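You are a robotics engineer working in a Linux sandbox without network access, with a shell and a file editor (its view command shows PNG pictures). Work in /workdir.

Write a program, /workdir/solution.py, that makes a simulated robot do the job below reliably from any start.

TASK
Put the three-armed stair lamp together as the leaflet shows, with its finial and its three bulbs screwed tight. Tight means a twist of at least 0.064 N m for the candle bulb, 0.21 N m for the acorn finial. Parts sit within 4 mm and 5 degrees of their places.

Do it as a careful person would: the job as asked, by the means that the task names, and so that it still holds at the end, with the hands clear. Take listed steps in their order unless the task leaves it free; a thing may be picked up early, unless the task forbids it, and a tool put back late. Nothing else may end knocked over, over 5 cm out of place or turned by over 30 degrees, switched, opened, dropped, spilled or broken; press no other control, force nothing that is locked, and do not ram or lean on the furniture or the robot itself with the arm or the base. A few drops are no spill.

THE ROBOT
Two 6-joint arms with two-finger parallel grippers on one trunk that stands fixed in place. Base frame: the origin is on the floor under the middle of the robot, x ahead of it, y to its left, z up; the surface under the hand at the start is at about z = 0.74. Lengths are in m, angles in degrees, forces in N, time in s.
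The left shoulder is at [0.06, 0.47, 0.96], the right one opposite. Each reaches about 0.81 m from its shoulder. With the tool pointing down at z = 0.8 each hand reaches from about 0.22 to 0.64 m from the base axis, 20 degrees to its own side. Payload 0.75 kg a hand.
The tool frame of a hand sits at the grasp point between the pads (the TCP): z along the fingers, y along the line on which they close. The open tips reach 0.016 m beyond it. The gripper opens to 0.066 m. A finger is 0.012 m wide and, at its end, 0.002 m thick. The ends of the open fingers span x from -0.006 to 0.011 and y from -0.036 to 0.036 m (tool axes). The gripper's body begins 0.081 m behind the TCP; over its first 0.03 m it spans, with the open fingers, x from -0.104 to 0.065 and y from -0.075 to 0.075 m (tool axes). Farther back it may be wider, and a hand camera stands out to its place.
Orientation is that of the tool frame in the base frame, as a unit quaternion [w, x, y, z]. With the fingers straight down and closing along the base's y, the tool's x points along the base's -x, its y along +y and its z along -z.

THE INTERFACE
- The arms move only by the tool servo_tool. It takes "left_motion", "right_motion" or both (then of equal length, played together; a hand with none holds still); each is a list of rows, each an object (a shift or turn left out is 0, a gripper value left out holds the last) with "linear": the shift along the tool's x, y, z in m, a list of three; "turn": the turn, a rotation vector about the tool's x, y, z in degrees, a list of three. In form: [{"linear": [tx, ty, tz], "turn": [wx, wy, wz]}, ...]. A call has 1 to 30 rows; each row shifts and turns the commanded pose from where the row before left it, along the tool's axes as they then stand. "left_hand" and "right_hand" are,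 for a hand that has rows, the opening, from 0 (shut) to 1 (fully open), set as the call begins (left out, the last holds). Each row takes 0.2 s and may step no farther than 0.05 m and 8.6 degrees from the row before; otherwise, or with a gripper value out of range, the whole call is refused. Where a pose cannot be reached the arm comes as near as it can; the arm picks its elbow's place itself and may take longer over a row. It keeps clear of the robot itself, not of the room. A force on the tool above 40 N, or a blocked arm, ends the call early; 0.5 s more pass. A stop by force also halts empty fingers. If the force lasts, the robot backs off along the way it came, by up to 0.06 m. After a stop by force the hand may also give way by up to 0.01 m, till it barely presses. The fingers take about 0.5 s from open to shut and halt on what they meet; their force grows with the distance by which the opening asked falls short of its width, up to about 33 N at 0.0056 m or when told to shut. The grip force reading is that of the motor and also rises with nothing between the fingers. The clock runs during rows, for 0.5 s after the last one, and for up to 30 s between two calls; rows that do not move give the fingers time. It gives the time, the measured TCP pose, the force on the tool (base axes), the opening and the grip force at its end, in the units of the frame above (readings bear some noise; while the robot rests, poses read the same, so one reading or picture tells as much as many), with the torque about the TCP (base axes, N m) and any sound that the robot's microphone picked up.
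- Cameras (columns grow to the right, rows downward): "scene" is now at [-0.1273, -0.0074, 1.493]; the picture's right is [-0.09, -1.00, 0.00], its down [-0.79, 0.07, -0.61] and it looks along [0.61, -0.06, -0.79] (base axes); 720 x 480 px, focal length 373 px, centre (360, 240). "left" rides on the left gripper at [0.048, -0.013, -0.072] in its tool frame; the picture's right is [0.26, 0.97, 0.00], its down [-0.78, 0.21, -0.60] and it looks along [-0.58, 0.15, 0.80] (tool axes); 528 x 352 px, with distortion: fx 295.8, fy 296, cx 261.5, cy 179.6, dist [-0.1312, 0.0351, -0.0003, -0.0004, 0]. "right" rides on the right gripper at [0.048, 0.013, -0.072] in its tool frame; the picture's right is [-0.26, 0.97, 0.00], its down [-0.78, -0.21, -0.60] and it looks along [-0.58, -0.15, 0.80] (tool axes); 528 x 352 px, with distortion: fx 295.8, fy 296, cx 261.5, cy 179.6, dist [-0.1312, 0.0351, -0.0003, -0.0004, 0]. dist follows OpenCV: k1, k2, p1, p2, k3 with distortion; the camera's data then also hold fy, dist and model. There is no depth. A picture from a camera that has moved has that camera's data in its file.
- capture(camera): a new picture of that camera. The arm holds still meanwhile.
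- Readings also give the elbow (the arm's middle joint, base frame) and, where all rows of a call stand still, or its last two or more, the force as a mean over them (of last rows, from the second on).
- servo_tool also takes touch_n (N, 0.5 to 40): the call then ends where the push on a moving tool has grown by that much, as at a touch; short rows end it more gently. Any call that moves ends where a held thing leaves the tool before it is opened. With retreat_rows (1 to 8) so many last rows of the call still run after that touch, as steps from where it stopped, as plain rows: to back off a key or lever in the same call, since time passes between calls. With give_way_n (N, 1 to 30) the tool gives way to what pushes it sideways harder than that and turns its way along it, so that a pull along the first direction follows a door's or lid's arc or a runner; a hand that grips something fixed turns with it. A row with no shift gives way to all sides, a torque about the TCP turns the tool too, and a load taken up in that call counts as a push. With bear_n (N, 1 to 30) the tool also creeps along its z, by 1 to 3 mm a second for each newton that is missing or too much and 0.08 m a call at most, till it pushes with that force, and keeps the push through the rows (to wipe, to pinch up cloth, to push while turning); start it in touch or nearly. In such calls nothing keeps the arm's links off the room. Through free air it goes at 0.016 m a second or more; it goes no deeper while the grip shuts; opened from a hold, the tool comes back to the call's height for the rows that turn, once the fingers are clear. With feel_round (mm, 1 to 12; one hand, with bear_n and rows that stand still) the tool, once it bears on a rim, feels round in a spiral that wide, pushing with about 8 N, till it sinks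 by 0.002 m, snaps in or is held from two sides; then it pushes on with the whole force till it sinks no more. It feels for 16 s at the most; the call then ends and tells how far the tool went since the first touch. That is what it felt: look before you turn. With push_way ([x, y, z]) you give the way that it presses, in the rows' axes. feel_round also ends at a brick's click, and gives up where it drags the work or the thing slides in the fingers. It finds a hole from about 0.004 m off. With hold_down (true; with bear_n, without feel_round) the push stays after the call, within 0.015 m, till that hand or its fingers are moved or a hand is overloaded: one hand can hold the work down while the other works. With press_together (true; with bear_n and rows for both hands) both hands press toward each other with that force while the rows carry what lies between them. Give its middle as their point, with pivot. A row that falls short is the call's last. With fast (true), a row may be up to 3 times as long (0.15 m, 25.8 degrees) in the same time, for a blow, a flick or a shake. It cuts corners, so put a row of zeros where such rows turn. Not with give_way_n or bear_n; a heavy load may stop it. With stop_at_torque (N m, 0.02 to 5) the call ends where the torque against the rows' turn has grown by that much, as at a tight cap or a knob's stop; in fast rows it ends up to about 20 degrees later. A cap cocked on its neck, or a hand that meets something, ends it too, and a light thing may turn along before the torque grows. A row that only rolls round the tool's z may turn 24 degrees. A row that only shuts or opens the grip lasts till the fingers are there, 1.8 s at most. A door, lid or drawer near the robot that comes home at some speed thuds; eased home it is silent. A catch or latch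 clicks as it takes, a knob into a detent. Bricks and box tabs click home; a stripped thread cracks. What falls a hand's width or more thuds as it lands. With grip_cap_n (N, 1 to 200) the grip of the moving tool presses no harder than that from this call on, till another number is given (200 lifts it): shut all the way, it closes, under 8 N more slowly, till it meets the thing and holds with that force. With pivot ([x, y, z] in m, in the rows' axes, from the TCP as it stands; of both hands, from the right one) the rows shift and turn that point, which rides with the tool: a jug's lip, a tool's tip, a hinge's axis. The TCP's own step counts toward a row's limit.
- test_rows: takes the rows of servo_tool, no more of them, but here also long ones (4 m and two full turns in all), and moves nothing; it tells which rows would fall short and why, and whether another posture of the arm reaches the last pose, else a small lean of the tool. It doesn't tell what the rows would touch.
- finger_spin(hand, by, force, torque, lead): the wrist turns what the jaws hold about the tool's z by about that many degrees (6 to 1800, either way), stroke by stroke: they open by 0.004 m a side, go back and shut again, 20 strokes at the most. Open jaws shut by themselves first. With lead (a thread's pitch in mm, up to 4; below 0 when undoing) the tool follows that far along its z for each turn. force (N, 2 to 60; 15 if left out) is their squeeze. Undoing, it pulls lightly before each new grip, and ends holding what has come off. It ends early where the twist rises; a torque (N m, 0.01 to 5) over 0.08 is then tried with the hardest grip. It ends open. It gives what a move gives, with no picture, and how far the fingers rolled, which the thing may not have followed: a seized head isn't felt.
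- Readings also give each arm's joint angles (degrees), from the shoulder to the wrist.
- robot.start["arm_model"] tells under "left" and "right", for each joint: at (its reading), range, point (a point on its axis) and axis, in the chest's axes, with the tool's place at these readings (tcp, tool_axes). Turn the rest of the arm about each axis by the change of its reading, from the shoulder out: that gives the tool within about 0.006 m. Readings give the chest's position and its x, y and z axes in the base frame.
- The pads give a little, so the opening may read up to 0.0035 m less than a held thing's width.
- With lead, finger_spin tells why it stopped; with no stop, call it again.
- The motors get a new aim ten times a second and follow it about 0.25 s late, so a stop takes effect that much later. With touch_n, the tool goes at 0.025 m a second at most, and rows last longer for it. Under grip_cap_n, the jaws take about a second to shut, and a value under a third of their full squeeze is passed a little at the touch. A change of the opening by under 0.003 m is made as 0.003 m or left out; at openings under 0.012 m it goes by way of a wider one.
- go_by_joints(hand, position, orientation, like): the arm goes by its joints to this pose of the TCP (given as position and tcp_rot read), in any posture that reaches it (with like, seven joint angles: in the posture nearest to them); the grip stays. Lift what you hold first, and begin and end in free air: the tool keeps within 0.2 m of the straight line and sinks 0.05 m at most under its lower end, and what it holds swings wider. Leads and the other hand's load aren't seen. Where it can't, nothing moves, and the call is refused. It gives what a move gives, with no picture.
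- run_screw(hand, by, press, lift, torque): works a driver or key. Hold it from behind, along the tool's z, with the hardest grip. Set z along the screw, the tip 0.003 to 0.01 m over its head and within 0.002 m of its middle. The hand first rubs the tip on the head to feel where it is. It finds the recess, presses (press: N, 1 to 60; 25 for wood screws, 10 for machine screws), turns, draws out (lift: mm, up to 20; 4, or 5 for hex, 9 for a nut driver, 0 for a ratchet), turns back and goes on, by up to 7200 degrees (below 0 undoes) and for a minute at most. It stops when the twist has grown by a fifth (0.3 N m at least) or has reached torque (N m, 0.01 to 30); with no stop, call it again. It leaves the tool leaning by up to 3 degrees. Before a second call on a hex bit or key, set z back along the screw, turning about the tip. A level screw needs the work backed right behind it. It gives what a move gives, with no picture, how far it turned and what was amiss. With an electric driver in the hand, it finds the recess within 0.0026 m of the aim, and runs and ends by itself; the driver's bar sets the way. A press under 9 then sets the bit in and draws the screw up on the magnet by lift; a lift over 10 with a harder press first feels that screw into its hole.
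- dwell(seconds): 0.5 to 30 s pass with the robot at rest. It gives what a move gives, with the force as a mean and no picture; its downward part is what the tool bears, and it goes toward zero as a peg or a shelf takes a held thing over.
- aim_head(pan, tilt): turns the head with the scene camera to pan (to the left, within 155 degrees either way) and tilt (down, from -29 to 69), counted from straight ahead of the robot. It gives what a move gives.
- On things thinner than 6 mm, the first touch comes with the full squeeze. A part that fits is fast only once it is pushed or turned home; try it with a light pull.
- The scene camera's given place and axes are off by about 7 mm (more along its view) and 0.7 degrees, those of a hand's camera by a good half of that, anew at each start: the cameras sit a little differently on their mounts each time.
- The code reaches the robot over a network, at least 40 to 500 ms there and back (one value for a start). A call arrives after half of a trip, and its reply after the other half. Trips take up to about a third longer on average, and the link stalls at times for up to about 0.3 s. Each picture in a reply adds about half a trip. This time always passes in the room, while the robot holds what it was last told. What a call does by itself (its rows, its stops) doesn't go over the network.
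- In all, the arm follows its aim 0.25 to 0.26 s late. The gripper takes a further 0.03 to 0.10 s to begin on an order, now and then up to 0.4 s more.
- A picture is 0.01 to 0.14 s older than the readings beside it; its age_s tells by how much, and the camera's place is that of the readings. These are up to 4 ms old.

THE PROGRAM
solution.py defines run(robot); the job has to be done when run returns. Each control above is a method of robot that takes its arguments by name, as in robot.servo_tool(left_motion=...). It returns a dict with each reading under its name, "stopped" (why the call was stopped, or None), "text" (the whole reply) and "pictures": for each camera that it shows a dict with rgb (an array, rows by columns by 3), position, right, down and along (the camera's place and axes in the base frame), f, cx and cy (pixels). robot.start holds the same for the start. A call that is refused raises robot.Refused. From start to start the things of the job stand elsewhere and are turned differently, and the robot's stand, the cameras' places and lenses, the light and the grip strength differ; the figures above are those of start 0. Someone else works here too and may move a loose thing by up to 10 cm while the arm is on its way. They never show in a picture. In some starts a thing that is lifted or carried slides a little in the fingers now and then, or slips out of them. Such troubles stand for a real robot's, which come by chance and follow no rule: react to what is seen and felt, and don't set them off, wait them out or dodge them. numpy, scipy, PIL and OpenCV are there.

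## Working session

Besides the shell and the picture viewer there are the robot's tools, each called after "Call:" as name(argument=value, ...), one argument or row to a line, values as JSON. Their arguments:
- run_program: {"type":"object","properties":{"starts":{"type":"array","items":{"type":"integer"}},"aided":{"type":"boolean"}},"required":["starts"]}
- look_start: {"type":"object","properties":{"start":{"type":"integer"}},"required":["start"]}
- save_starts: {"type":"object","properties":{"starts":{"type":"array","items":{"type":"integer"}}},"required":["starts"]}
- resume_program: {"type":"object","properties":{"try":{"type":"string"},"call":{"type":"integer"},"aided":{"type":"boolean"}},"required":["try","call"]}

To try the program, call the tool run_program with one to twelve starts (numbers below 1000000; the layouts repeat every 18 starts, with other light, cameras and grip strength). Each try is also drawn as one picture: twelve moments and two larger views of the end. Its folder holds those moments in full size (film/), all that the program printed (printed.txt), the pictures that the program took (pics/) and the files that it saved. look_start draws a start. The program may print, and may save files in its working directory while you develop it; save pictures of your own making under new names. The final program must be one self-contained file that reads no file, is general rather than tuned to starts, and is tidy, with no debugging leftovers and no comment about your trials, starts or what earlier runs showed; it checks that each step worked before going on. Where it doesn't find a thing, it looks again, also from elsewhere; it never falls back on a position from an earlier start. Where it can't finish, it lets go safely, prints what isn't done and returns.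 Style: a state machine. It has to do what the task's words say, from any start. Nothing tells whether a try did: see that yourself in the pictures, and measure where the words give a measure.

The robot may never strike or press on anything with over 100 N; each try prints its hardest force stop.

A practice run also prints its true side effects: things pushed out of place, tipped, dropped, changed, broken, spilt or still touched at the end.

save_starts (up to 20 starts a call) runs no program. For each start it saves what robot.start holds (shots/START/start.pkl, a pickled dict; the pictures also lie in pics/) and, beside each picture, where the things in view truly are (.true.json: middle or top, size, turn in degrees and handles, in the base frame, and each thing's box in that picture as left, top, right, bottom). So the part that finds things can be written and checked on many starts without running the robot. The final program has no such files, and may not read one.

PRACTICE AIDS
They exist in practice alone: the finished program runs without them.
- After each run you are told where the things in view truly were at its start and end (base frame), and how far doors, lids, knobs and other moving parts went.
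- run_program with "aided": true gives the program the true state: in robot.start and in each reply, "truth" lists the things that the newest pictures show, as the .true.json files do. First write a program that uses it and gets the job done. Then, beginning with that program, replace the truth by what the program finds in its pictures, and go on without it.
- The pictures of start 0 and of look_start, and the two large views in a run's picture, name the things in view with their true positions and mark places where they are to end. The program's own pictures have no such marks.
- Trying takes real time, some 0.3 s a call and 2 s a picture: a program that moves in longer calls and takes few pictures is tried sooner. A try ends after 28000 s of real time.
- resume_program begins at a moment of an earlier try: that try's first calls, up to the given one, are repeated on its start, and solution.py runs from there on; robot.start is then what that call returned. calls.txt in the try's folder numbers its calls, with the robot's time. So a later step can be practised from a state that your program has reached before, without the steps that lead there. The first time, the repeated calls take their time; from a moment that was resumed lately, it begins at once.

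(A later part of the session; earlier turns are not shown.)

```bash
cd /workdir; cat src/k_carry.py
```

```text
# ---------------------------------------------------------------- handling one thing

class Grasp:
    """One hand's hold on one thing, from the approach to the release."""

    def __init__(self, world, thing, source, row):
        self.world, self.thing, self.kind, self.hand = world, thing, thing.kind, source.hand
        self.source, self.q = source.place, source.q[row]
        self.row, self.width, self.point = row, thing.kind.width[row], thing.kind.points[row]
        self.opening, self.held, self.rescues, self.over, self.view = thing.kind.opening[row], 0.0, 0, True, None
        balls = gripper_balls(self.opening)
        over_table = (apply(source.tools[row], balls[:, :3])[:, 2] - balls[:, 3]).min() - TABLE_Z
        self.relation = inv(thing.T) @ moved(source.tools[row], max(3 * MM - over_table, 0) * UP)
        say('take', self.kind.name, world.things.index(thing), self.hand.name, 'pitch', self.kind.pitch[row] / DEG, 'yaw', self.kind.yaw[row] / DEG, 'cost', source.cost[row], self.q / DEG)

    def tool(self, back=0.0):
        return self.thing.T @ backed(self.relation, back)

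    def drawn_back(self, tool, distance):
        return tool @ inv(self.relation) @ backed(self.relation, distance)

    def see(self, *more):
        self.view = self.world.look(self.hand, [*more, self.thing])
        return self.view.outcome.get(self.thing)

    def approach(self):
        world, hand, thing = self.world, self.hand, self.thing
        world.park(world.other(hand))
        hand.set_opening(self.opening)
        world.travel(hand, hand.posture_near(self.tool(STANDOFF), self.q))
        for back, pace in ((26 * MM, 20 * MM), (0, 6 * MM)):
            seen = self.see()
            if back and thing.may_lie_otherwise and Search(world, self.view, [thing]).revise(thing):
                raise Trouble(f'the {self.kind.name} lies otherwise than it seemed')
            if seen is False or (seen is None and back and not self.view.outcome.get(thing.parent)):
                thing.checked = False
                raise Trouble(f'the {self.kind.name} is not where it was')
            self.over = False
            hand.glide(self.tool(back), pace)
        hand.settle(self.tool(), within=1 * MM, tries=3)
        say('settled', untwist(inv(self.tool()) @ hand.T) / ([DEG] * 3 + [MM] * 3))

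    def shut(self):
        self.hand.set_opening(0, self.kind.squeeze)
        self.held = self.hand.opening
        say('grip', self.hand.opening / MM, self.width / MM)
        if not -5.5 * MM < self.hand.opening - self.width < 2 * MM:
            self.thing.checked = False
            raise Trouble(f'the fingers did not close on the {self.kind.name} as they should')

    def close(self):
        """Takes hold of the thing, which the fingers bring into their middle, and a block square to their pads."""
        hand, thing = self.hand, self.thing
        thing.pass_to(hand)
        try:
            self.shut()
        except Trouble:
            thing.pass_to(self.source.parent)
            raise
        hand.load = thing
        thing.grip, thing.seat, thing.done, thing.turns = self.point, None, False, 0
        point, across = apply(thing.T, self.point), hand.T[:3, 1]
        frame = pose(hand.T[:3, :3], point)
        thing.loosen((2, 0.7, 2), (0.3, 2, 0.3), frame)
        flats = thing.T[:3, 1] * np.sign(thing.T[:3, 1] @ across)
        square = turned(thing.T, swing(flats, across), point) if thing.held_firmly else thing.T
        centred = moved(square, -apply(inv(hand.T), point)[1] * across)
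        thing.pull(centred, 0.03 if thing.held_firmly else 1e3, (1e3, 0.2, 1e3), frame, hand)

    def watch(self, pivot, *more):
        """Measures the thing in the hand, where it may have turned by about this many degrees."""
        thing = self.thing
        if thing.held_firmly:
            thing.loosen(0, 0.1 * pivot * UP, thing.T)
        else:
            frame = pose(self.hand.T[:3, :3], apply(thing.T, self.point))
            thing.loosen(pivot * np.array([0.3, 1, 0.3]), 0.1 * pivot, frame)
        if not (self.see(*more) or (thing.held_firmly and self.holds()) or self.see(*more) or self.regain()):
            raise Trouble(f'the {self.kind.name} does not show in the fingers as it should')

    def regain(self):
        """Seeks the thing where it may have turned and slid down in the fingers; tells whether it is found."""
        world, hand, thing = self.world, self.hand, self.thing
        grip, across = apply(thing.T, self.point), hand.T[:3, 1]
        doubt = (4, 7, 4), (5, 0.5, 5), pose(hand.T[:3, :3], grip)
        fits = [best_fit(self.view, thing.shape, moved(turned(thing.T, pivot * DEG * across, grip), -slid * MM * UP),
                         thing.covariance(*doubt), [], self.kind.is_round, world.rng)
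                for pivot in range(-45, 46, 15) for slid in (0, 12, 24)]
        fit = max((fit for fit in fits if fit and fit.edges > 40), key=lambda fit: fit.support, default=None)
        say('regain', fit and (fit.support, untwist(inv(thing.T) @ fit.T) / ([DEG] * 3 + [MM] * 3)))
        if fit is None or fit.support < 0.4 or not self.holds():
            return False
        thing.put(inv(hand.T) @ fit.guess, hand)
        thing.loosen(*doubt)
        world.learn(self.view, thing, fit)
        self.point = thing.grip = self.point + (apply(inv(thing.T), grip) - self.point) * UP
        return True

    def lift(self):
        self.hand.glide(moved(self.hand.T, self.source.clear_height * UP), 8 * MM, free=False)
        self.hand.learn_sag()
        self.watch(1)
        say('in hand', untwist(self.relation @ self.thing.local) / ([DEG] * 3 + [MM] * 3), 'sag', self.hand.sag / DEG)

    def drag(self, place):
        """Slides the thing over the table to a place; the growing lag of the arm supplies the force."""
        hand, thing = self.hand, self.thing
        sag, height = hand.sag, hand.T[2, 3]
        for _ in range(16):
            way = (place.T[:3, 3] - thing.T[:3, 3]) * (1, 1, 0)
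            say('drag', way / MM, heading(thing.T[:3, 0]) / DEG, force(hand))
            if norm(way) < 6 * MM:
                break
            goal = moved(hand.T, unit(way) * min(norm(way), 35 * MM) + (height + 1 * MM - hand.T[2, 3]) * UP)
            hand.glide(goal, 5 * MM, free=False)
            hand.learn_sag()
            thing.loosen(2, 1, shift(*hand.T[:3, 3]))
            self.see()
        hand.sag = sag

    def holds(self):
        return self.hand.opening > self.held - 4 * MM

    def rise(self):
        """Takes the held thing straight up until it is clear of all else, as far as the arm can."""
        hand, thing, room = self.hand, self.thing, -1
        for step in range(6):
            before, room = room, self.world.load_clearance(thing, thing.T[None], self.world.obstacles(but=[thing]))[0]
            higher, clear = moved(hand.T, 20 * MM * UP), room > 15 * MM or 4 * MM < room < before + 2 * MM
            if (clear and step >= 2 * hand.has_bumped) or not within_limits(hand.posture_near(higher, hand.q)):
                break
            hand.glide(higher, 5 * MM, free=False)
        hand.learn_sag()

    def give_up(self, parent=None):
        """From now on the thing does not go with the hand."""
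        thing = self.thing
        thing.pass_to(parent)
        self.hand.load = thing.grip = None
        thing.checked = False
        thing.loosen(1.5, 1.5, thing.level_frame)
        if thing.kind.name == 'foot':
            level = shift(*thing.T[:2, 3], TABLE_Z) @ rz(heading(thing.T[:3, 0]))
            thing.pull(level, (0.1, 0.1, 1e3), (1e3, 1e3, 0.1), shift(*thing.T[:3, 3]))

    def withdraw(self):
        """Opens the fingers and backs away along them."""
        self.hand.set_opening(self.opening)
        self.over = True
        self.hand.glide(self.drawn_back(self.hand.T, STANDOFF), 10 * MM)

    def release(self, parent=None):
        thing = self.thing
        self.hand.relax()
        self.hand.set_opening(self.width + 3 * MM)
        self.give_up(parent)
        self.withdraw()
        thing.checked = bool(self.see())
        find_seat(self.world, thing)
        say('released', thing.checked, thing.seat and (inv(thing.seat.T) @ thing.T)[:3, 3] / MM, lean(thing.T) / DEG, truth_near(thing))

    def abandon(self):
        """Lowers the thing until it meets what is below it, and lets go."""
        hand, thing = self.hand, self.thing
        for _ in range(30):
            room = self.world.load_clearance(thing, thing.T[None], self.world.obstacles(but=[thing]))[0]
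            if room < 1.5 * MM or not self.holds():
                break
            hand.glide(moved(hand.frames(hand.rest)[-1], -room * UP), 5 * MM, free=False)
        self.release()


class Fastening(Grasp):
    """Work on a part that stands this high in its seat, with the grasp that has the lowest price."""

    def __init__(self, world, thing, height, price):
        self.seat, self.height = thing.seat, height
        place = Place(self.seat.local @ shift(z=height), self.seat.parent)
        options = [Access(world, hand, thing, place, world.obstacles(but=[thing])) for hand in world.hands]
        access = min(options, key=lambda option: price(option).min())
        row = np.argmin(price(access))
        if np.isinf(price(access)[row]):
            raise Trouble(f'no hand reaches the {thing.kind.name} in its seat')
        super().__init__(world, thing, access, row)
        self.facing = access.tools[row]


class Pushing(Fastening):
    """The shut fingertips on the block of a lamp arm that stands part way in its pocket."""

    BLOCK_TOP = np.array([-88.5, 0, -29.9]) * MM
    DROOP = shift(1.4 * MM, 0, -1.6 * MM) @ ry(2 * DEG)

    def __init__(self, world, thing):
        pitch = thing.kind.pitch
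        near_rod = np.maximum(np.where(pitch > 0, 20, 30) - np.abs(pitch) / DEG, 0) / 5
        super().__init__(world, thing, HALF_IN + 3 * MM,
                         lambda access: np.where(on_block(thing.kind.grasps), access.cost + near_rod ** 2, np.inf))
        self.opening, self.height = 0.0, max(self.seat.error(thing)[2], HALF_IN) + 6 * MM
        self.tip = np.array([7 if pitch[self.row] > 0 else -0.5, 0, 16]) * MM

    def top(self, height):
        return apply(self.seat.T, self.BLOCK_TOP + height * UP)

    def tool(self, back=0.0):
        return pose(self.facing[:3, :3], self.top(self.height + back)) @ shift(*-self.tip)

    def fasten(self):
        for goal in (self.height - 12 * MM, -4 * MM, -10 * MM):
            self.hand.slide_to(self.tip, self.top(goal), 2.5 * MM, False)
        rest = (apply(self.hand.T, self.tip) - self.top(0))[2]
        say('pushed', (apply(self.hand.T, self.tip) - self.top(0)) / MM, force(self.hand), truth_near(self.thing))
        self.hand.slide_to(self.tip, self.top(25 * MM), 8 * MM, False)
        self.thing.checked = False
        if abs(rest) > (4.5 + 0.5 * self.thing.troubles) * MM:
            self.thing.loosen(2, (2, 2, 6), self.thing.level_frame)
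            raise Trouble('the arm does not go home in its pocket')
        self.thing.take_seat(self.DROOP)
        self.withdraw()


class Screwing(Fastening):
    """A hold from straight above on a part that stands on its thread."""

    DEPTH, SWING, FACET, STIFF = 6 * MM, 143 * DEG, 30 * DEG, 0.1

    def __init__(self, world, thing):
        def price(access):
            wound = np.nan_to_num(access.hand.side * access.q[:, 5] - self.SWING) / (60 * DEG)
            return np.where(thing.kind.pitch == 0, strain(access.q, True) + wound ** 2, np.inf)

        super().__init__(world, thing, self.thread_left(thing), price)

    @staticmethod
    def thread_left(thing):
        return max(thing.kind.thread - thing.turns * thing.kind.lead * MM, 0)

    def tool(self, back=0.0):
        grip = apply(self.seat.T, (self.thread_left(self.thing) + self.point[2]) * UP)
        upright = rz(heading(self.facing[:3, 1]) - np.pi / 2) @ TOOL_DOWN
        return self.drawn_back(moved(upright, grip + self.DEPTH * UP), back)

    def drawn_back(self, tool, distance):
        """An arm that is stretched out can only rise if it leans the hand toward its shoulder."""
        higher, outward = moved(tool, distance * UP), unit((tool[:3, 3] - shoulder(self.hand.side)) * (1 - UP))
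        slant = np.clip(55 * DEG - self.q[2], 0, 24 * DEG) / 2 * distance / STANDOFF
        return turned(higher, slant * np.cross(outward, UP), higher[:3, 3])

    def regrip(self, roll):
        """Sets the open hand anew, with the wrist rolled this far clockwise from its middle, and shuts it."""
        hand = self.hand
        hand.roll(hand.unrolled + roll)
        self.facing = hand.T
        self.see(self.seat.parent)
        hand.settle(self.tool(), within=1 * MM, tries=3)
        say('start', (inv(self.tool()) @ hand.T)[:3, 3] / MM, self.seat.error(self.thing) / MM, hand.q / DEG)
        self.shut()

    def wind(self, way):
        """Turns the part in (1) or out (-1) by a whole swing of the wrist; tells whether it met a stop."""
        hand, thing, end, stopped = self.hand, self.thing, way * self.SWING, False
        self.regrip(-end)
        try:
            hand.roll(2 * end, (end / np.pi * self.kind.lead + 0.7) * MM, 8.2 * DEG, stop_at_torque=self.STIFF)
        except Trouble:
            if not self.holds():
                raise
            stopped = True
        thing.turns = max(thing.turns + (end - hand.unrolled) / (2 * np.pi), 0)
        say('stroke', thing.turns, stopped, hand.twist, self.held / MM, hand.opening / MM, truth_near(thing))
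        hand.set_opening(self.opening)
        thing.take_seat(shift(z=self.thread_left(thing)))
        return stopped

    def tighten(self, roll, twist):
        """Turns the part on in small steps until the wrist bears this twist; tells whether it came to that.

        A stop by torque would not do: the wrist overshoots it and then turns the part back.
        """
        hand, twists = self.hand, [0.0]
        self.regrip(roll)
        while np.mean(twists[-2:]) < twist and len(twists) <= 16:
            hand.roll(2 * DEG)
            twists.append(hand.twist)
        say('tighten', twist, np.array(twists), self.held / MM, hand.opening / MM, truth_near(self.thing))
        hand.set_opening(self.opening)
        return np.mean(twists[-2:]) >= twist

    def is_down(self):
        """Whether the part has had its turns, or else is seen to be at the end of its thread."""
        if self.thread_left(self.thing) < 0.2 * self.kind.thread:
            return True
        self.thing.loosen(0, 4 * UP, self.thing.T)
        return self.see(self.seat.parent) and self.seat.error(self.thing)[2] < 1.5 * MM

    def fasten(self):
        """Turns until the part is down and tight. Where it binds on the way, it is turned back a stroke.

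        The twist is read with the friction of wrist and thread in it, so some more is asked for. The pads bear
        most on a pair of the part's facets, so after a slip they are set at another angle.
        """
        thing, spare = self.thing, [0.1, 0.085, 0.07]
        for _ in range(20):
            if thing.spins_idly:
                break
            if not self.wind(1):
                continue
            rolls = self.FACET * (self.world.rng.random() + np.array([0, 0.5, 0.25, 0.75])) - self.SWING
            if not any(self.tighten(roll, self.kind.torque + spare[0]) for roll in rolls):
                del spare[0]
                if not spare:
                    raise Trouble(f'the {self.kind.name} slips in the fingers before it is tight')
            elif self.is_down():
                thing.turns = self.kind.thread / (self.kind.lead * MM)
                thing.take_seat()
                return self.withdraw()
            else:
                self.wind(-1)
        raise Trouble(f'the {self.kind.name} does not take its thread')


class Rake:
    """Brings a thing that no grasp suits to where one does: it is pinched askew, or pushed, over the table."""

    NARROW, TIP = 16 * MM, np.array([3, 0, 16]) * MM
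    STARTS = [(0, 0)] + [(lead * MM, aside) for lead in (12, 30) for aside in (0, -0.7, 0.7)]

    def __init__(self, world, thing):
        self.world, self.thing, self.obstacles = world, thing, world.obstacles(but=[thing])
        ways = rz(np.arange(12) * np.pi / 6)[:, :3, 0]
        options = [(cost + then + world.rng.uniform(0, min(thing.troubles, 4)), move, *rest)
                   for move in np.vstack([70 * MM * ways, 35 * MM * ways])
                   for then in [self.prospect(move)] if np.isfinite(then)
                   for hand in world.hands for lead, aside in self.STARTS
                   for cost, *rest in [self.stroke(hand, move, lead, aside)]]
        best = min(options, key=lambda option: option[0], default=[np.inf])
        if not np.isfinite(best[0]):
            raise Trouble(f'there is no way to move the {thing.kind.name}')
        self.move, self.hand, self.q, self.path, self.opening = best[1:]

    def prospect(self, move):
        """The cost of taking the thing after it has moved so; infinite if there is no room for that move."""
        world, thing = self.world, self.thing
        track = np.array([moved(thing.T, part * move + 3 * MM * UP) for part in (0.3, 0.6, 1, 1.4)])
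        nears_edge = world.on_table((thing.middle + 1.4 * move)[:2]) < min(0.06, world.on_table(thing.middle[:2]) - MM)
        if nears_edge or world.load_clearance(thing, track, self.obstacles).min() <= 0:
            return np.inf
        then = easiest(world, thing, Place(moved(thing.T, move)), self.obstacles + world.to_come)
        return min(then.cost[then.best], 20) + 0.1 / norm(move)

    def stroke(self, hand, move, lead, aside):
        """The best stroke that begins astride the thing, or so far behind it and so far toward one of its ends.

        Gives its cost, the hand, its first posture, its path and the opening.
        """
        thing, way, opening = self.thing, unit(move), self.NARROW if lead else FULL_OPENING
        outline = apply(thing.T, thing.shape.skin) - thing.middle
        across = outline @ np.cross(UP, way)
        line = aside * (across * np.sign(aside)).max()
        behind = (outline[np.argsort(np.abs(across - line))[:len(outline) // 3]] @ way).min()
        edge = thing.middle + behind * way + line * np.cross(UP, way) if lead else apply(thing.T, thing.kind.points[0])
        edge[2] = TABLE_Z + 8 * MM
        start, end = edge - lead * way, edge + move
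        facings = tool_facing(*np.mgrid[0:360:11.25, -67.5:68:7.5].reshape(2, -1) * DEG) @ shift(*-self.TIP)
        drawn = shift(z=20 * MM) @ facings @ shift(z=-25 * MM)
        paths = np.array([shift(*start) @ drawn, shift(*start) @ facings, shift(*end) @ facings,
                          shift(*end - min(lead, 15 * MM) * way) @ drawn])
        q = hand.postures(paths)
        cost = np.where(np.abs(q - q[0]).max((0, 3)) < 45 * DEG, strain(q, True).max(0), np.inf)
        q, cost = q[:, np.arange(len(facings)), np.argmin(cost, 1)], cost.min(1)
        cost += 4 * np.abs(facings[:, :3, 1] @ way) + 4 * (1 + facings[:, 2, 2]) + 4 * (lead > 0) + 6 * abs(aside)
        for stage in range(4):
            live = np.flatnonzero(np.isfinite(cost))
            obstacles = self.obstacles + [(thing.shape, thing.T)] * (stage < 2)
            room = self.world.clearance(hand, q[stage, live], opening, obstacles, 8 * MM, others=False)
            cost[live] += np.where(room > 2 * MM, (8 * MM - room) / (3 * MM), np.inf)
        best = np.argmin(cost)
        return cost[best], hand, q[0, best], paths[:, best], opening

    def push(self):
        world, hand, thing = self.world, self.hand, self.thing
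        _, start, end, away = self.path
        say('rake', thing.kind.name, hand.name, self.opening / MM, (end - start)[:3, 3] / MM, self.q / DEG)
        world.park(world.other(hand))
        hand.set_opening(self.opening)
        world.travel(hand, self.q)
        world.look(hand, [thing])
        hand.glide(start, 6 * MM)
        hand.settle(start, self.TIP, 1.5 * MM, 2)
        thing.checked = False
        thing.put(moved(thing.T, self.move))
        thing.loosen(10, 10, thing.level_frame)
        if self.opening > self.NARROW:
            hand.set_opening(0)
        hand.glide(end, 4 * MM, free=False)
        hand.set_opening(self.opening)
        hand.glide(away, 6 * MM, free=False)


class Setting:
    """Brings a held thing to the best of some places and sets it in. Heights count from where it is to end."""

    def __init__(self, grasp, places):
        self.grasp, self.world, self.hand, self.thing = grasp, grasp.world, grasp.hand, grasp.thing
        held = inv(self.thing.local)[None]
        if self.thing.kind.is_round:
            held = rz(np.arange(YAWS) * 2 * np.pi / YAWS + np.pi / 2 - heading(held[0, :3, 1])) @ held
        obstacles = self.world.obstacles(but=[self.thing])
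        options = [Access(self.world, self.hand, self.thing, place, obstacles, held, grasp.row) for place in places]
        access = min(options, key=lambda a: a.cost[a.best] + a.place.cost, default=None)
        if access is None or not access.open:
            raise Trouble(f'the {self.thing.kind.name} cannot be set down as it is held')
        self.place, self.q, self.tilt = access.place, access.q[access.best], np.zeros(3)
        self.end = self.thing.kind.thread * self.place.in_lamp
        self.spin = (inv(self.place.T) @ access.tools[access.best] @ self.thing.local)[:3, :3]
        say('put', self.thing.kind.name, 'on', self.place.parent and self.place.parent.kind.name, self.place.T[:3, 3] / MM, 'cost', access.cost[access.best], self.q / DEG)

    @property
    def peg(self):
        return apply(self.thing.local, self.place.peg)

    def spot(self, height, aside=(0, 0)):
        return apply(self.place.T, self.place.peg + (*aside, 0)) + height * UP

    def tool(self, height, aside=(0, 0)):
        R = self.place.T[:3, :3] @ exp(self.tilt) @ self.spin
        return pose(R, self.spot(height, aside)) @ shift(*-self.place.peg) @ inv(self.thing.local)

    @property
    def off(self):
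        """How far the peg lies beside its way in."""
        d = apply(self.thing.T, self.place.peg) - self.spot(0)
        return (self.place.T[:3, :3].T @ (d - d[2] * UP))[:2]

    @property
    def height(self):
        return (apply(self.thing.T, self.place.peg) - self.spot(0))[2]

    def watch(self, pivot):
        self.grasp.watch(pivot, *filter(None, [self.place.parent]))
        self.say('seen')

    def arrive(self):
        self.world.travel(self.hand, self.hand.posture_near(self.tool(self.place.clear_height), self.q))
        self.watch(1)
        parent, outcome = self.place.parent, self.grasp.view.outcome
        lamp_seen = any(seen and (thing.in_lamp or thing.kind.name == 'foot') for thing, seen in outcome.items())
        if parent and parent.misses and not (self.place.in_lamp and lamp_seen):
            parent.checked = False
            raise Trouble(f'the {parent.kind.name} is not where it was')

    def hover(self, height, aside=(0, 0), within=0.8 * MM):
        """Comes down in short steps, each of which also mends the sideways error."""
        hand = self.hand
        q = hand.posture_near(self.tool(height - 6 * MM, aside), hand.q)
        obstacles = self.world.obstacles(but=[self.thing])
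        if not within_limits(q, True) or self.world.clearance(hand, q[None], hand.opening, obstacles)[0] < -1 * MM:
            raise Trouble(f'no room to set the {self.thing.kind.name} in as it is held')
        if self.place.depth > height + 10 * MM:
            hand.settle(self.tool(self.place.depth + 8 * MM), self.peg, 2 * MM, 3)
            hand.slide_to(self.peg, self.spot(height + 10 * MM), 8 * MM)
        hand.settle(self.tool(height + 10 * MM, aside), self.peg, 3 * MM, 3)
        self.watch(0.5)
        hand.settle(self.tool(height + 8 * MM, aside), self.peg, 4 * MM, 2)
        for _ in range(7):
            if self.height < height + 1 * MM and norm(self.off - aside) < within:
                break
            hand.slide_to(self.peg, self.spot(max(height, self.height - 3 * MM), aside), free=False)
            if hand.effort > 1.8:
                break
            hand.learn_sag()
        self.say('hover')

    def press(self, height, aside=(0, 0)):
        self.hand.slide_to(self.peg, self.spot(height, aside), 2.5 * MM, False)
        self.say('pressed')

    def rub(self, radius, push, sink=1.5 * MM, rock=0.0):
        """Takes the peg to and fro through its way in, in ever new directions, while it pushes and rocks."""
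        height, poses, forces = self.height, [], []
        for k in range(1, 30):
            way, phase = np.array([np.cos(k * np.pi / 28), np.sin(k * np.pi / 28)]), min(k, 28) * np.pi / 4
            self.tilt = rock * np.sin(phase / 2) * np.array([0.4, 1, 0])
            poses.append(self.tool(height - sink * min(k / 20, 1), radius * np.sin(phase) * way))
            forces.append((*0.35 * push * np.cos(phase - np.pi / 8) * (k < 29) * way, -push))
        self.bear(poses, forces)

    def bear(self, poses, forces):
        """Goes through poses while the peg pushes with forces that are given along the place's axes."""
        self.hand.follow(poses, False, [self.hand.give(self.peg, self.place.T[:3, :3] @ force) for force in forces])
        self.say('borne')

    def draw_into_corner(self, sideways, down):
        """Pushes the dipped corner toward both walls, then toward each in turn, so that it does not stick on one."""
        parts = np.linspace(0.25, 1, 4)
        self.bear([self.tool(self.height, (1 - part) * self.off) for part in parts],
                  [(-2 * part, 2 * part, -down) for part in parts])
        shares = np.tile([1, 1, 0.5, 0, 0, 0.5], 2)
        self.bear([self.tool(self.height, self.off)] * len(shares),
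                  [(-sideways * share, sideways * (1 - share), -down) for share in shares])

    def straighten(self, dither):
        """Rights a block whose corner is in the pocket, pressing it into that corner and turning it to and fro."""
        first, height, aside, poses, forces = self.tilt, self.height, self.off, [], []
        for k in range(1, 19):
            self.tilt = max(1 - k / 12, 0) * first + dither * np.sin(k * np.pi / 3) * (k > 6) * UP
            poses.append(self.tool(height - np.interp(k, (0, 6, 18), (0, 1, 5)) * MM, aside))
            sideways = np.interp(k, (0, 12, 18), (3.5, 2.5, 0))
            forces.append((-sideways, sideways, -np.interp(k, (0, 18), (3.5, 6))))
        self.bear(poses, forces)

    def enter_corner_first(self, attempt):
        """A square block finds its pocket tilted: one corner dips in and is drawn into the pocket's corner."""
        depth, inside = self.place.depth, np.array([3, -3]) * MM
        self.tilt = CORNER_FIRST * (1, 0.8)[attempt % 2]
        self.hover(depth + 3 * MM, inside, 1.5 * MM)
        self.press(depth - 3.5 * MM, inside)
        self.draw_into_corner(*((4.5, 6), (3.5, 6), (4.5, 8), (5.5, 6))[attempt])
        if norm(self.off) > 6 * MM:
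            return False
        self.straighten(min(attempt, 1.5) * DEG)
        return self.height < depth - 4 * MM

    def enter_straight(self, attempt):
        """A round part is pressed on where it seems to belong, later a little beside that, and rubbed till it sinks."""
        gate = self.place.gate
        inside = gate - min(3 * MM, (gate - self.end) / 2)
        aside = self.world.rng.normal(0, min(attempt, 2) * 0.5 * MM, 2)
        self.hover(gate + 2 * MM, aside)
        self.press(gate - 4 * MM, aside)
        self.watch(2)
        if self.height > inside:
            self.rub((2.5 + 0.5 * attempt) * MM, 2.0)
            self.watch(2)
        return self.height < inside

    def enter(self):
        if self.place.depth == 0:
            self.hover(5 * MM, within=3 * MM)
            return
        for attempt in range(4):
            if (self.enter_corner_first if self.place.snug else self.enter_straight)(attempt):
                return
            self.hand.relax()
            self.hand.glide(moved(self.hand.T, 15 * MM * UP), 5 * MM, free=False)
            self.hand.learn_sag()
            self.place.parent.loosen(0.5 * UP, 1 - UP, self.place.parent.level_frame)
            self.watch(2)
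        raise Trouble(f'the {self.thing.kind.name} does not find its way in')

    def lower(self):
        """Presses on lightly until the thing is down or goes no farther; a block only until it is half in."""
        if self.place.snug:
            self.press(HALF_IN - 3 * MM)
            self.rub(1 * MM, 2.0, max(self.height - HALF_IN + 2 * MM, 0), 1.5 * DEG)
            return self.watch(3)
        stuck = 0
        for _ in range(20):
            before = self.height
            step = 7 if before < 16 * MM or before > self.place.gate - 18 * MM else 14
            goal = max(before - step * MM, self.end - 3 * MM)
            self.press(goal)
            if self.height < self.end + 1 * MM:
                break
            if self.height > max(goal + 3 * MM, self.end + 2.5 * MM) and self.place.depth:
                self.rub((1.5 + 0.5 * stuck) * MM, 2.0 + 0.5 * stuck, rock=min(stuck, 1.5) * DEG)
                self.watch(1)
            stuck = stuck + 1 if self.height > before - 1 * MM else 0
            if stuck >= (1 if self.height < 2.5 * MM or self.thing.kind.torque else 4):
                break
        self.watch(1)
```

```bash
cd /workdir; cat src/l_job.py
```

```text
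# ---------------------------------------------------------------- the job

class Assembly:
    """The job as a state machine: each state is a method that gives the next state, or None at the end."""

    STEPS = ('arm', 'cover', 'column', 'finial', 'bulb', 'shade')
    HEAD_AIMS = ((0, 50), (15, 55), (-15, 55))
    MOST_SETBACKS, MOST_STATES = 40, 700

    def __init__(self, robot):
        self.world = World(robot)
        self.foot = self.world.all('foot')[0]
        self.parts = [thing for thing in self.world.things if thing.kind.is_part]
        self.thing = self.move = self.grasp = self.setting = self.targets = None
        self.site, self.reluctance, self.sweep_points = None, 4.0, []
        self.setbacks = self.surveys = 0
        self.reviewed = False

    def run(self, state):
        for _ in range(self.MOST_STATES):
            try:
                say('STATE', state.__name__)
                state = state()
            except Trouble as trouble:
                say('TROUBLE', trouble)
                print(f'Setback: {trouble}.')
                self.setbacks += 1
                state = self.recover if self.setbacks < self.MOST_SETBACKS + 8 else None
            if state is None:
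                break
        self.finish()

    # -- what is done

    @staticmethod
    def is_set(thing):
        """Whether a part stands in the lamp well enough to be fastened, or to be left as it is."""
        if not thing.in_lamp:
            return False
        seat, kind = thing.seat, thing.kind
        error, slant = seat.error(thing), lean(inv(seat.T) @ thing.T)
        if kind.torque:
            on_thread = thing.turns > 0.5 or (error[2] < kind.thread + 3 * MM and slant < 20 * DEG)
            return on_thread and not thing.spins_idly
        if kind.name == 'arm':
            return error[2] < seat.depth - 2 * MM and norm(error[:2]) < 7 * MM and slant < 8 * DEG
        return error[2] < 3.5 * MM and norm(error[:2]) < 4 * MM and slant < 5 * DEG

    def goals(self, thing):
        """The free places in the lamp for a part; those far from it come first, while the way there is open."""
        places = [place for place in free_places(self.world, thing) if place.in_lamp]
        apart = [norm(place.T[:2, 3] - thing.T[:2, 3]) for place in places]
        for place, distance in zip(places, apart):
            place.cost = 15 * (max(apart) - distance) * (thing.kind.name != 'arm')
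        return places

    def stopovers(self, thing, rests=None):
        return stopovers(self.world, thing, rests)

    # -- states that look

    def get_ready(self):
        for hand in self.world.hands:
            hand.jump(PARKED)
        self.survey()
        return self.calibrate

    def calibrate(self):
        """Lets each hand's camera see its own fingers and the table, which shows how the arm's readings err."""
        world = self.world
        for hand in world.hands:
            hand.set_opening(FULL_OPENING)
            for x, y, yaw, pitch in ((0.3, 0.3, -0.5, 0), (0.36, 0.16, -0.9, 0.2)):
                world.travel(hand, hand.postures(shift(x, y * hand.side, 1.0) @ tool_facing(yaw * hand.side, pitch))[0])
                world.find_fingers(hand, world.picture(hand))
                world.look(hand)
            world.park(hand)
        return self.choose_job

    def survey(self):
        """Looks from the head, with the arms out of the way, for all that is missing or may have moved."""
        world = self.world
        for hand in world.hands:
            hand.has_bumped = False
            world.park(hand)
        pan, tilt = self.HEAD_AIMS[self.surveys % len(self.HEAD_AIMS)]
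        world.call('aim_head', pan=pan, tilt=tilt)
        view = world.look()
        if world.table_sides is None:
            world.find_table(view)
        self.surveys += 1
        search = Search(world, view)
        for thing in world.things:
            if not thing.known:
                search.find(thing, 0.45)
        lost = [thing for thing in self.parts if not thing.known]
        if not lost:
            return self.choose_job
        points = [np.array([x, y, TABLE_Z]) for x in (0.3, 0.46, 0.62) for y in np.arange(-0.5, 0.51, 0.2)]
        self.sweep_points = sorted(points, key=lambda point: norm(point - lost[0].middle))
        self.sweep_points[:0] = [(*thing.middle[:2], TABLE_Z) for thing in lost if thing.middle[2] > 0.5]
        return self.sweep

    def sweep(self):
        """Looks over the table with the hands' cameras, a stretch at a time, for the parts that are still missing."""
        lost = [thing for thing in self.parts if not thing.known]
        if not lost:
            return self.choose_job
        if not self.sweep_points:
            self.world.mirages = []
            self.setbacks += 8
            raise Trouble(f'the {lost[0].kind.name} is nowhere to be seen')
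        point = np.array(self.sweep_points.pop(0))
        hand = self.world.go_and_see(point)
        if hand:
            search = Search(self.world, self.world.look(hand))
            for thing in lost:
                search.find(thing, 0.55, point, 0.2)
        return self.sweep

    def inspect(self):
        """Makes sure from close by that a thing is there, and how it lies."""
        world, thing = self.world, self.thing
        where = thing.middle
        for attempt in range(2):
            hand = world.go_and_see(where, [thing], vary=attempt + thing.troubles)
            if hand is None:
                break
            thing.known = thing.seat is not None or not thing.kind.is_part
            view = world.look(hand, [thing])
            if thing.in_lamp and not view.outcome.get(thing) and self.foot.misses >= 2:
                self.thing = self.foot
                return self.inspect
            thing.known = bool(view.outcome.get(thing)) or Search(world, view, [thing]).has_sunk(thing)
            if thing.known or any(Search(world, view).find(thing, 0.55, where, radius) for radius in (0.08, 0.2)):
                thing.checked = norm(thing.middle - where) < 0.05
                find_seat(world, thing)
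                return self.choose_job
        thing.known, thing.checked, thing.seat = False, False, None
        world.mirages.append((thing.kind.name, where))
        return self.survey

    # -- states that decide

    def choose_job(self):
        world = self.world
        if self.setbacks >= self.MOST_SETBACKS:
            return None
        if not all(thing.known for thing in self.parts) or any(hand.has_bumped for hand in world.hands):
            return self.survey
        doubtful = [thing for thing in world.known() if thing.doubtful]
        if doubtful:
            self.thing = min(doubtful, key=lambda thing: min(norm(thing.middle - h.T[:3, 3]) for h in world.hands))
            return self.inspect
        world.reserved, world.to_come = [], []
        if not any(thing.in_lamp for thing in self.parts):
            site = self.site = Site(world, self.reluctance, self.site)
            say('site', site.place.T[:2, 3] / MM, 'cost', site.cost, site.reached, [t.kind.name for t in site.in_the_way])
            world.reserved, world.to_come = site.room, site.lamp
            if site.in_the_way:
                return self.pick(site.in_the_way, self.stopovers)
            if not site.reached:
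                return self.pick([self.foot], lambda foot: [site.place])
            world.to_come = []
        for name in self.STEPS:
            undone = [thing for thing in world.all(name) if not (thing.done and thing.in_lamp)]
            for self.thing in filter(self.is_set, undone):
                return self.fasten
            if undone:
                return self.pick(undone, self.goals)
        return None if self.reviewed else self.review

    def plan(self, things, goals_of):
        """Chooses the easiest of these things and the first move toward its goals; tells whether there is one."""
        plans = [(*first_move(self.world, thing, goals_of(thing)), thing) for thing in things]
        cost, self.move, self.thing = min(plans, key=lambda plan: plan[0] + 3 * plan[2].troubles)
        return np.isfinite(cost)

    def pick(self, things, goals_of):
        for self.world.cramped in (False, True):
            if self.plan(things, goals_of):
                return self.take
        return self.make_room

    def make_room(self):
        """Has a part moved that is in a thing's way; failing that, the thing is to be raked."""
        thing, (spot, in_the_way) = self.thing, blockers(self.world, self.thing)
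        self.world.reserved = self.world.reserved + [(self.world.free_room, shift(*spot, TABLE_Z))]
        if in_the_way and self.plan(in_the_way, self.stopovers):
            return self.take
        self.thing = thing
        return self.rake

    def review(self):
        """Has the outer parts of the finished lamp looked at once more."""
        self.reviewed = True
        for thing in self.world.all('shade') + self.world.all('finial'):
            thing.checked, thing.done = False, thing.kind.torque > 0
        return self.choose_job

    # -- states that act

    def take(self):
        self.grasp = Grasp(self.world, self.thing, self.move.source, self.move.grasp)
        self.grasp.approach()
        self.grasp.close()
        self.targets = [self.move.target.place]
        if self.thing is self.foot:
            return self.slide_foot
        self.grasp.lift()
        return self.set_down

    def rake(self):
        world, thing = self.world, self.thing
        thing.checked = False
        if thing is self.foot or thing.seat:
            raise Trouble(f'there is no way to move the {thing.kind.name}')
        thing.troubles += 1
        Rake(world, thing).push()
        return self.choose_job

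    def slide_foot(self):
        self.reluctance *= 1.1
        self.grasp.drag(self.targets[0])
        self.reluctance *= 1.8
        self.grasp.release()
        return self.choose_job

    def set_down(self):
        self.setting = Setting(self.grasp, self.targets)
        self.setting.arrive()
        self.setting.enter()
        self.setting.lower()
        return self.let_go

    def let_go(self):
        thing, place = self.thing, self.setting.place
        self.grasp.release(place.parent)
        thing.troubles += 0.5 * (not place.in_lamp)
        if place.in_lamp and not self.is_set(thing):
            thing.checked = False
            thing.loosen(2, 3, thing.level_frame)
            raise Trouble(f'the {thing.kind.name} does not seem to sit in its place')
        self.world.look()
        return self.choose_job

    def fasten(self):
        """Pushes an arm home or screws a part tight; the other parts only rest in their seats."""
        kind = self.thing.kind
        if kind.torque or kind.name == 'arm':
            self.grasp = (Screwing if kind.torque else Pushing)(self.world, self.thing)
            self.grasp.approach()
            self.grasp.fasten()
        if kind.name in ('cover', 'column'):
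            self.thing.take_seat(shift(z=self.thing.seat.error(self.thing)[2]))
        if kind.name == 'finial':
            for thing in self.parts:
                if thing.kind.name in ('arm', 'cover', 'column'):
                    thing.take_seat()
        self.thing.done = True
        return self.choose_job

    # -- states that mend

    def recover(self):
        """Gets the hands into free air; a thing that is still held is put down where it can be taken anew."""
        self.world.call('dwell', seconds=0.5)
        if self.thing:
            self.thing.troubles += 1
        grasp = self.grasp
        if grasp and grasp.hand.load:
            if grasp.holds() and grasp.thing is not self.foot:
                return self.put_aside
            grasp.give_up()
        if grasp and not grasp.over:
            grasp.withdraw()
        return self.choose_job

    def put_aside(self):
        """Tries the intended place once more, then a stopover, then any way of laying the thing on the table."""
        grasp, thing = self.grasp, self.grasp.thing
        grasp.rescues += 1
        if grasp.rescues > 5:
            grasp.abandon()
            return self.choose_job
        grasp.rise()
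        if grasp.rescues > 3:
            self.targets = self.stopovers(thing, [resting(thing.shape, -thing.local[2, :3])] + thing.kind.rests)
        elif grasp.rescues > 1:
            self.targets = self.stopovers(thing) + [grasp.source]
        elif grasp.hand.has_bumped and not self.targets[0].in_lamp:
            self.targets = [grasp.source]
        return self.set_down

    def finish(self):
        """Leaves nothing in the hands, takes them away, and tells what is not done."""
        for hand in self.world.hands:
            for step in (self.grasp.abandon if hand.load else None, lambda: self.world.park(hand)):
                try:
                    step and step()
                except Trouble as trouble:
                    print(f'Setback: {trouble}.')
        undone = [thing.kind.name for thing in self.parts if thing is not self.foot and not thing.done]
        print('Not done: ' + ', '.join(undone) + '.' if undone else 'The lamp is together.')


def run(robot):
    job = Assembly(robot)
    job.run(job.get_ready)
```

```bash
cd /workdir; cat src/d_parts.py; ls runs | tail -30; ls dev
```

```text
# ---------------------------------------------------------------- the parts (sizes in mm)

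HUB_TOP, ROD_TOP, ARM_SPAN, SOCKET_TOP = 87.3, 188.0, 108.85, 117.2
SLOTS = [rz(k * 2 * np.pi / 3) for k in range(3)]
BULB_HOLES = [shift(x * MM) for x in (-70, 0, 70)]
ARM_POCKETS = [shift(x * MM, -49.8 * MM) for x in (-80, 0, 80)]
YAWS = 24


def foot_solids():
    solids = [Lathe([(0, 0), (70, 0), (70, 7.1), (56, 15.4), (21.9, 25.6), (14.8, 38.4), (14.3, 47.8), (12.4, 54.2),
                     (29.1, 54.9), (37.9, 61.1), (37.9, HUB_TOP), (0, HUB_TOP)], BRASS, sides=64)]
    for T in SLOTS:
        for top, beyond in ((HUB_TOP, 37.9), (HUB_TOP + 30, 58)):
            solids += [Block((12.7, 28.7), (-8, 8), (64, top), BRASS, T, hollow=True),
                       Block((26.7, beyond), (-4.8, 4.8), (75.4, top), BRASS, T, hollow=True)]
    return solids + [Lathe([(0, 85), (3.8, 85), (3.8, 186.5), (2.8, ROD_TOP), (0, ROD_TOP)], STEEL)]


def arm_solids():
    """The origin is the middle of the socket's top; the square block lies toward -x."""
    bend = [(-82.3, -35.4), (-60.5, -35.4), (-42, -58.6), (-16.3, -59.8), (-1.1, -51.7), (0, -39.5)]
    return [Block((-96, -80.3), (-7.8, 7.8), (-50.7, -29.9), BRASS), *tube(bend, 4.1, BRASS),
            Lathe([(0, -39.5), (5, -39.5), (10.6, -31.5), (26.8, -30), (26.8, -21.3), (25, -21.3), (25, -29),
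                   (0, -29)], BRASS),
            Lathe([(0, -30), (10.6, -30), (10.6, 0), (6.3, 0), (6.3, -15), (0, -15)], WHITE)]


def cover_solids():
    return [Lathe([(4.3, 0), (39, 0), (39, 4.5), (30, 7.1), (12.4, 15), (12.7, 24.3), (10.9, 28), (4.3, 28)], BRASS,
                  sides=64)]


def column_solids():
    return [Lathe([(4.3, 0), (13.9, 0), (13.9, 3.4), (9.5, 10.4), (12.6, 34), (8.5, 50.6), (13, 55.7), (13.8, 60),
                   (4.3, 60)], BROWN)]


def finial_solids():
    return [Lathe([(0, 14), (4.3, 14), (4.3, 0), (9.7, 0), (9.7, 3.8), (6.6, 5.8), (13.3, 10.1), (14.4, 17.5),
                   (12.9, 26.1), (8, 33.7), (0, 38)], BRASS)]


def bulb_solids():
    return [Lathe([(0, 0), (3.5, 0), (5.4, 1.6), (5.4, 14.6), (0, 14.6)], STEEL),
            Lathe([(0, 13.6), (7.9, 13.6), (12.3, 23.3), (13.5, 35.7), (12.9, 43.7), (8.8, 60.4), (2, 71.6), (0, 74)],
                  WHITE)]


def shade_solids():
    outside = [(22.8, 0), (23.3, 10), (27.5, 22.4), (29, 34.2), (28.6, 53.2), (27.2, 64.9), (29.5, 80)]
    return [Lathe(outside + [(r - 2.7, z) for r, z in outside[::-1]], WHITE)]


def bulb_holder_solids():
    return [Block((-100, 100), (-22, 22), (0, 20), WOOD)] + [Bore(6.5, 5, 20, WOOD, T) for T in BULB_HOLES]


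def arm_holder_solids():
    solids = [Block((-118, 118), (-69, 69), (0, 6.7), WOOD)]
    for T in ARM_POCKETS:
        solids += [Block((-15.1, 15.1), (-15.1, 15.1), (5.7, 34.1), WOOD, T),
                   Block((-9, 9), (-9, 9), (12, 34.1), WOOD, T, hollow=True),
                   Block((-9, 9), (-9, 9), (12, 43), WOOD, T, hollow=True),
                   Block((-6.1, 6.1), (52.9, 65.1), (5.7, 11.4), WOOD, T)]
    return solids


def leaflet_solids():
    """The origin is the middle of the lower front edge; the sheet leans toward +x."""
    return [Wedge((0, 193, -210, 210, 0), (149, 193, -210, 210, 262), WHITE)]


def finger_solids():
    half = FULL_OPENING / MM / 2
    return [Wedge((-21.1, 19.8, half + 4.9, half + 24.6, -40), (-1.7, 8.2, half - 0.26, half + 1.32, 16), BLACK),
            Wedge((-21.1, 19.8, -half - 24.6, -half - 4.9, -40), (-1.7, 8.2, -half - 1.32, -half + 0.26, 16), BLACK)]


def resting(shape, up):
    """The pose on the table in which this direction of the shape points up, its middle over the origin."""
    T = pose(exp(swing(up, UP))) @ shift(*-shape.centre)
    return shift(z=-apply(T, shape.point)[:, 2].min()) @ T


class Kind:
    """A sort of thing: its shape, the ways in which it rests, and the grasps that suit it.

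    Each hold gives a height on the thing's axis, how far beyond the TCP that point lies, the width there (all mm),
    and the least and greatest tilt of the hand from the axis (degrees). An arm can also be held by its block,
    even askew, for the pads then turn it square.
    A screwed part needs a torque, and sinks by its thread, a lead for each turn.
    """

    def __init__(self, name, solids, count, grid=1.0, ups=(UP,), holds=(), squeeze=200, is_round=True,
                 torque=0.0, lead=0.0, thread=0.0, roughness=0.15):
        self.name, self.count, self.is_round, self.squeeze = name, count, is_round, squeeze
        self.torque, self.lead, self.thread = torque, lead, thread * MM
        self.shape = Shape(solids, grid * MM, roughness * MM)
        self.material = np.bincount(self.shape.material).argmax()
        self.rests = [resting(self.shape, up) for up in ups]
        self.is_part = bool(holds)
        self.choose_probes()
        self.yaw_step = np.clip(10 * MM / self.shape.radius, 4 * DEG, 20 * DEG)
        rows = [(0, 0, height, 0, 0, depth, width, 11, pitch, yaw, 0) for height, depth, width, least, most in holds
                for pitch in np.arange(-135, 136, 7.5) if least <= abs(pitch) <= most
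                for yaw in np.arange(YAWS) * 360 / YAWS]
        if name == 'arm':
            rows += [(-88.1, 0, -34.5, 3.2, 0, 14, 15.6, leeway, pitch, 180 * (pitch > 0), skew)
                     for leeway, skew in ((11, 0), (5, 0), (6, 6), (6, -6))
                     for pitch in (5, 10, 15, 20, 25, -25, -30, -35)]
        rows = np.reshape(rows, (-1, 11)) * np.r_[[MM] * 8, [DEG] * 3]
        self.points, self.width, self.leeway, self.pitch, self.yaw, self.skew = rows[:, :3], *rows[:, 6:].T
        self.squared = np.arange(len(rows))
        for row in np.flatnonzero(self.skew):
            self.squared[row] = np.flatnonzero((self.pitch == self.pitch[row]) & (self.skew == 0))[-1]
        self.opening = np.minimum(self.width + 2 * self.leeway, FULL_OPENING)
        self.grasps = rx(self.skew) @ tool_facing(self.yaw, self.pitch)
        self.grasps[:, :3, 3] = self.points - np.einsum('nij,nj->ni', self.grasps[:, :3, :3], rows[:, 3:6])

    def choose_probes(self):
        """Points whose colours tell of the thing; one of them, the mark, is tried first."""
        coloured = np.flatnonzero(self.shape.skin_material != STEEL)[:120]
        around = self.shape.skin[coloured, None] + np.mgrid[-2:3, -2:3, -2:3].reshape(3, -1).T * MM
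        self.probes = around[np.arange(len(around)), np.argmin(self.shape.distance(around), 1)]
        self.probe_material = self.shape.skin_material[coloured]
        self.probe_weight = np.full(len(coloured), 1 / len(coloured))
        self.mark = self.probes[np.argmin(np.linalg.norm(self.probes - self.shape.centre, axis=1))]
        if self.name in ('arm', 'shade'):
            self.mark = np.array([-88, 0, -35] if self.name == 'arm' else [0, 0, 40]) * MM
        if self.name == 'leaflet':
            border = [(y, 0.0) for y in np.linspace(-0.2, 0.2, 14)]
            border += [(y, z) for y in (-0.21, 0.21) for z in np.linspace(0.02, 0.24, 8)]
            sheet = np.array([(0.568 * z, y, z) for y, z in border])
            inward = unit(np.array([(0.568 * (z == 0), -y * (z > 0), z == 0) for y, z in border]))
            self.probes = np.vstack([sheet + k * MM * inward for k in (6, 14, -6, -14)])
            self.probe_material, self.probe_weight = WHITE, np.repeat([1, 1, -1, -1], len(sheet)) / len(self.probes)
            self.mark = self.probes.mean(0)

    def yaws(self, rest):
        """The turns about the upright in which a rest looks different."""
        if self.is_round and lean(rest) < 1 * DEG:
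            return [0.0]
        least, most = {'leaflet': (-32, 33), 'foot': (0, 120), 'bulb holder': (0, 180)}.get(self.name, (0, 360))
        return np.arange(least * DEG, most * DEG, self.yaw_step)

    def rest_error(self, degrees, millimetres, propped):
        """Turns and shifts by which a thing may differ from a rest, given those in the table's plane."""
        tilt, height = {'arm': (8, 6), 'bulb': (2, 1), 'finial': (8, 1), 'leaflet': (1, 1)}.get(self.name, (0.15, 0.2))
        if propped:
            tilt, height, millimetres = 10, 6, millimetres + 3
        return np.r_[np.array([tilt, tilt, degrees]) * DEG, np.array([millimetres, millimetres, height]) * MM]

    def stable_rests(self):
        """The rests in which a thing of this kind can be left on the table."""
        return self.rests[{'finial': slice(2), 'shade': slice(2), 'arm': slice(1, 3)}.get(self.name, slice(1))]


def catalogue():
    side, nearly_side = (-1, 0, 0), (-1, 0, 0.07)
    fallen = [(x, sign * y, z) for x, y, z in ((0.04, 0.82, 0.57), (0.2, 0.98, 0), (0.21, 0.77, -0.6))
              for sign in (1, -1)]
    kinds = [
        Kind('leaflet', leaflet_solids(), 1, grid=6, is_round=False, roughness=3),
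        Kind('arm holder', arm_holder_solids(), 1, grid=2, is_round=False),
        Kind('bulb holder', bulb_holder_solids(), 1, grid=2, is_round=False),
        Kind('foot', foot_solids(), 1, grid=1.5, holds=[(104, 8, 7.6, 30, 60)], is_round=False),
        Kind('shade', shade_solids(), 3, ups=(UP, nearly_side), holds=[(66, 4, 58, 0, 45), (45, 4, 58, 30, 135)],
             squeeze=16, roughness=0.8),
        Kind('arm', arm_solids(), 3, ups=(UP, *fallen), holds=[(-10, 7, 21.2, 0, 75)], is_round=False),
        Kind('cover', cover_solids(), 1, holds=[(23, 9.5, 25, 0, 45)]),
        Kind('bulb', bulb_solids(), 3, ups=(nearly_side,), holds=[(36, 9, 27, 0, 135)], squeeze=16,
             torque=0.064, lead=2.54, thread=7.6),
        Kind('column', column_solids(), 1, ups=(UP, side), holds=[(48, 2, 27, 0, 30), (34, 9, 25, 30, 135)]),
        Kind('finial', finial_solids(), 1, ups=(side, UP, (-0.84, 0, -0.54)), holds=[(18, 9, 28.6, 0, 135)],
             torque=0.21, lead=1.25, thread=8.0)]
    return {kind.name: kind for kind in kinds}
034_start115
034_start116
034_start118
034_start119
034_start120
034_start121
034_start122
034_start123
034_start124
034_start125
034_start127
035_start127
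036_start124
036_start126
036_start128
036_start129
036_start130
036_start131
037_start132
037_start133
037_start134
037_start135
037_start136
037_start137
037_start138
037_start139
037_start140
037_start141
037_start142
037_start143
G.json
aid.py
aims.py
base0.py
bot0.py
boxfit.py
brief.py
c1.py
c2.py
c3.pkl
c3.py
c4.py
c5.py
c6.py
cal.py
cams.pkl
cams_004_start0.pkl
cams_005_start0.pkl
cams_005_start18.pkl
col0.py
det0.py
det1.py
det2.py
drops.py
e1.py
e2.py
e3.py
e4.py
e5.py
e6.py
ent.py
ent2.py
ent3.py
geo.py
k1.py
kin.py
lf.py
lg.py
miss.py
mock.py
mont.py
off.py
ov.py
piv.py
piv2.py
piv3.py
rec.py
resume.sh
slips.py
steps.py
stiff.py
stress.py
sub.py
sup.py
tq.py
tr.py
tw.py
tw2.py
tw3.py
tw4.py
virt.py
virtall.sh
x1a.py
x1b.py
x1c.py
x1d.py
```

```bash
cd /workdir; cat dev/ent3.py; python3 dev/ent3.py '037*' | grep -i finial | head -40; cat dev/lg.py | head -40
```

```text
# ent3.py 'RUN*': hovers needed for each round part, by kind and pitch; true tilt before entry
import sys,pickle,glob,collections,numpy as np
R=collections.defaultdict(list); N={'cover':'hub cover','column':'turned column','finial':'acorn finial','bulb':'candle bulb','shade':'fluted shade'}
for pat in sys.argv[1:]:
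  for d in sorted(glob.glob(f'/workdir/runs/{pat}')):
    L=pickle.load(open(d+'/log.pkl','rb')); on=False; key=None; n=0; tilt=None
    for x in L['notes']:
        if x[0]!='say': continue
        s=x[2].strip(); w=s.split()
        if s.startswith(('take ','released')) or s.startswith('STATE choose'):
            if key and n: R[key].append((n,rubs,tilt))
            key=None; n=rubs=0; tilt=None; on=False
            if s.startswith('take ') and w[1] in N: key=(w[1],float(w[5]))
        if s.startswith('put '): on=w[3] in('foot','arm')
        if on and key and s.startswith('hover'):
            n+=1
            if tilt is None:
                c=next(c for c in L['calls'][:x[1]][::-1] if c[0]=='capture')
                ts=[t for t in c[2]['truth'] if t['name']==N[key[0]]]
                tilt=max(ts,key=lambda t:t['centre'][2])['tilt'] if ts else -1
        if on and key and s.startswith('borne'): rubs+=1
for k in sorted(R):
    v=np.array(R[k]); print(k,len(v),'hovers',np.bincount(v[:,0].astype(int))[1:].tolist(),'rubs %.1f'%v[:,1].mean(),'tilt mean %.1f max %d'%(v[:,2].mean(),v[:,2].max()))
('finial', -75.0) 3 hovers [1, 0, 0, 0, 0, 0, 0, 2] rubs 5.3 tilt mean 1.3 max 2
('finial', 45.0) 3 hovers [3] rubs 0.3 tilt mean 0.3 max 1
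('finial', 52.5) 5 hovers [5] rubs 0.6 tilt mean 1.4 max 3
('finial', 67.5) 1 hovers [0, 0, 1] rubs 3.0 tilt mean 0.0 max 0
('finial', 75.0) 1 hovers [1] rubs 0.0 tilt mean 0.0 max 0
# lg.py RUN [from [to]] [-f] [-c]: prints notes ; -f fits too ; -c calls too
import sys,pickle,glob,numpy as np
np.set_printoptions(precision=2,suppress=True,linewidth=220)
a=[x for x in sys.argv[1:] if not x.startswith('-')]
d=glob.glob(f'/workdir/runs/*{a[0]}')[-1]; L=pickle.load(open(d+'/log.pkl','rb'))
lo=int(a[1]) if len(a)>1 else 0; hi=int(a[2]) if len(a)>2 else 10**6
out=[]
S=np.array([np.pi/180]*3+[1e-3]*3)
for n in L['notes']:
    if not lo<=n[1]<=hi: continue
    if n[0]=='say': out.append((n[1],1,f'{n[1]} {n[2]}'))
    elif n[0]=='fit' and '-f' in sys.argv: out.append((n[1],1,f'{n[1]}   fit {n[3]}#{n[2]} s{n[4]:.2f} n{n[5]} {np.round(n[6]/S,1)} sig {np.round(n[7]/S,1)}'))
if '-c' in sys.argv:
    for i,(name,kw,r) in enumerate(L['calls']):
        if not lo<=i+1<=hi: continue
        if isinstance(r,str): s='REFUSED '+r
        elif name=='capture': s=kw['camera']
        else:
            h=kw.get('hand') or ('left' if 'left_motion' in kw else 'right')
            rows=kw.get(h+'_motion',[])
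            s=f"{h} rows{len(rows)} {({k:v for k,v in kw.items() if 'motion' not in k and k not in('hand','position','orientation','like')})} t{r['time']:.0f} p{np.array(r[h+'_position'])*1e3} F{np.array(r[h+'_contact_force'])} M{np.array(r[h+'_moment'])} w{r[h+'_grip_width']*1e3:.1f} g{r[h+'_finger_force']:.0f} {r['stopped'] or ''}"
            if name not in('servo_tool','go_by_joints','dwell','aim_head') or 'sound' in r['text'] or '-t' in sys.argv: s+=' | '+r['text'].split('\n')[0][:400]
        out.append((i+1,0,f'{i+1} > {name} {s}'))
for o in sorted(out,key=lambda o:o[:2]): print(o[2])
```

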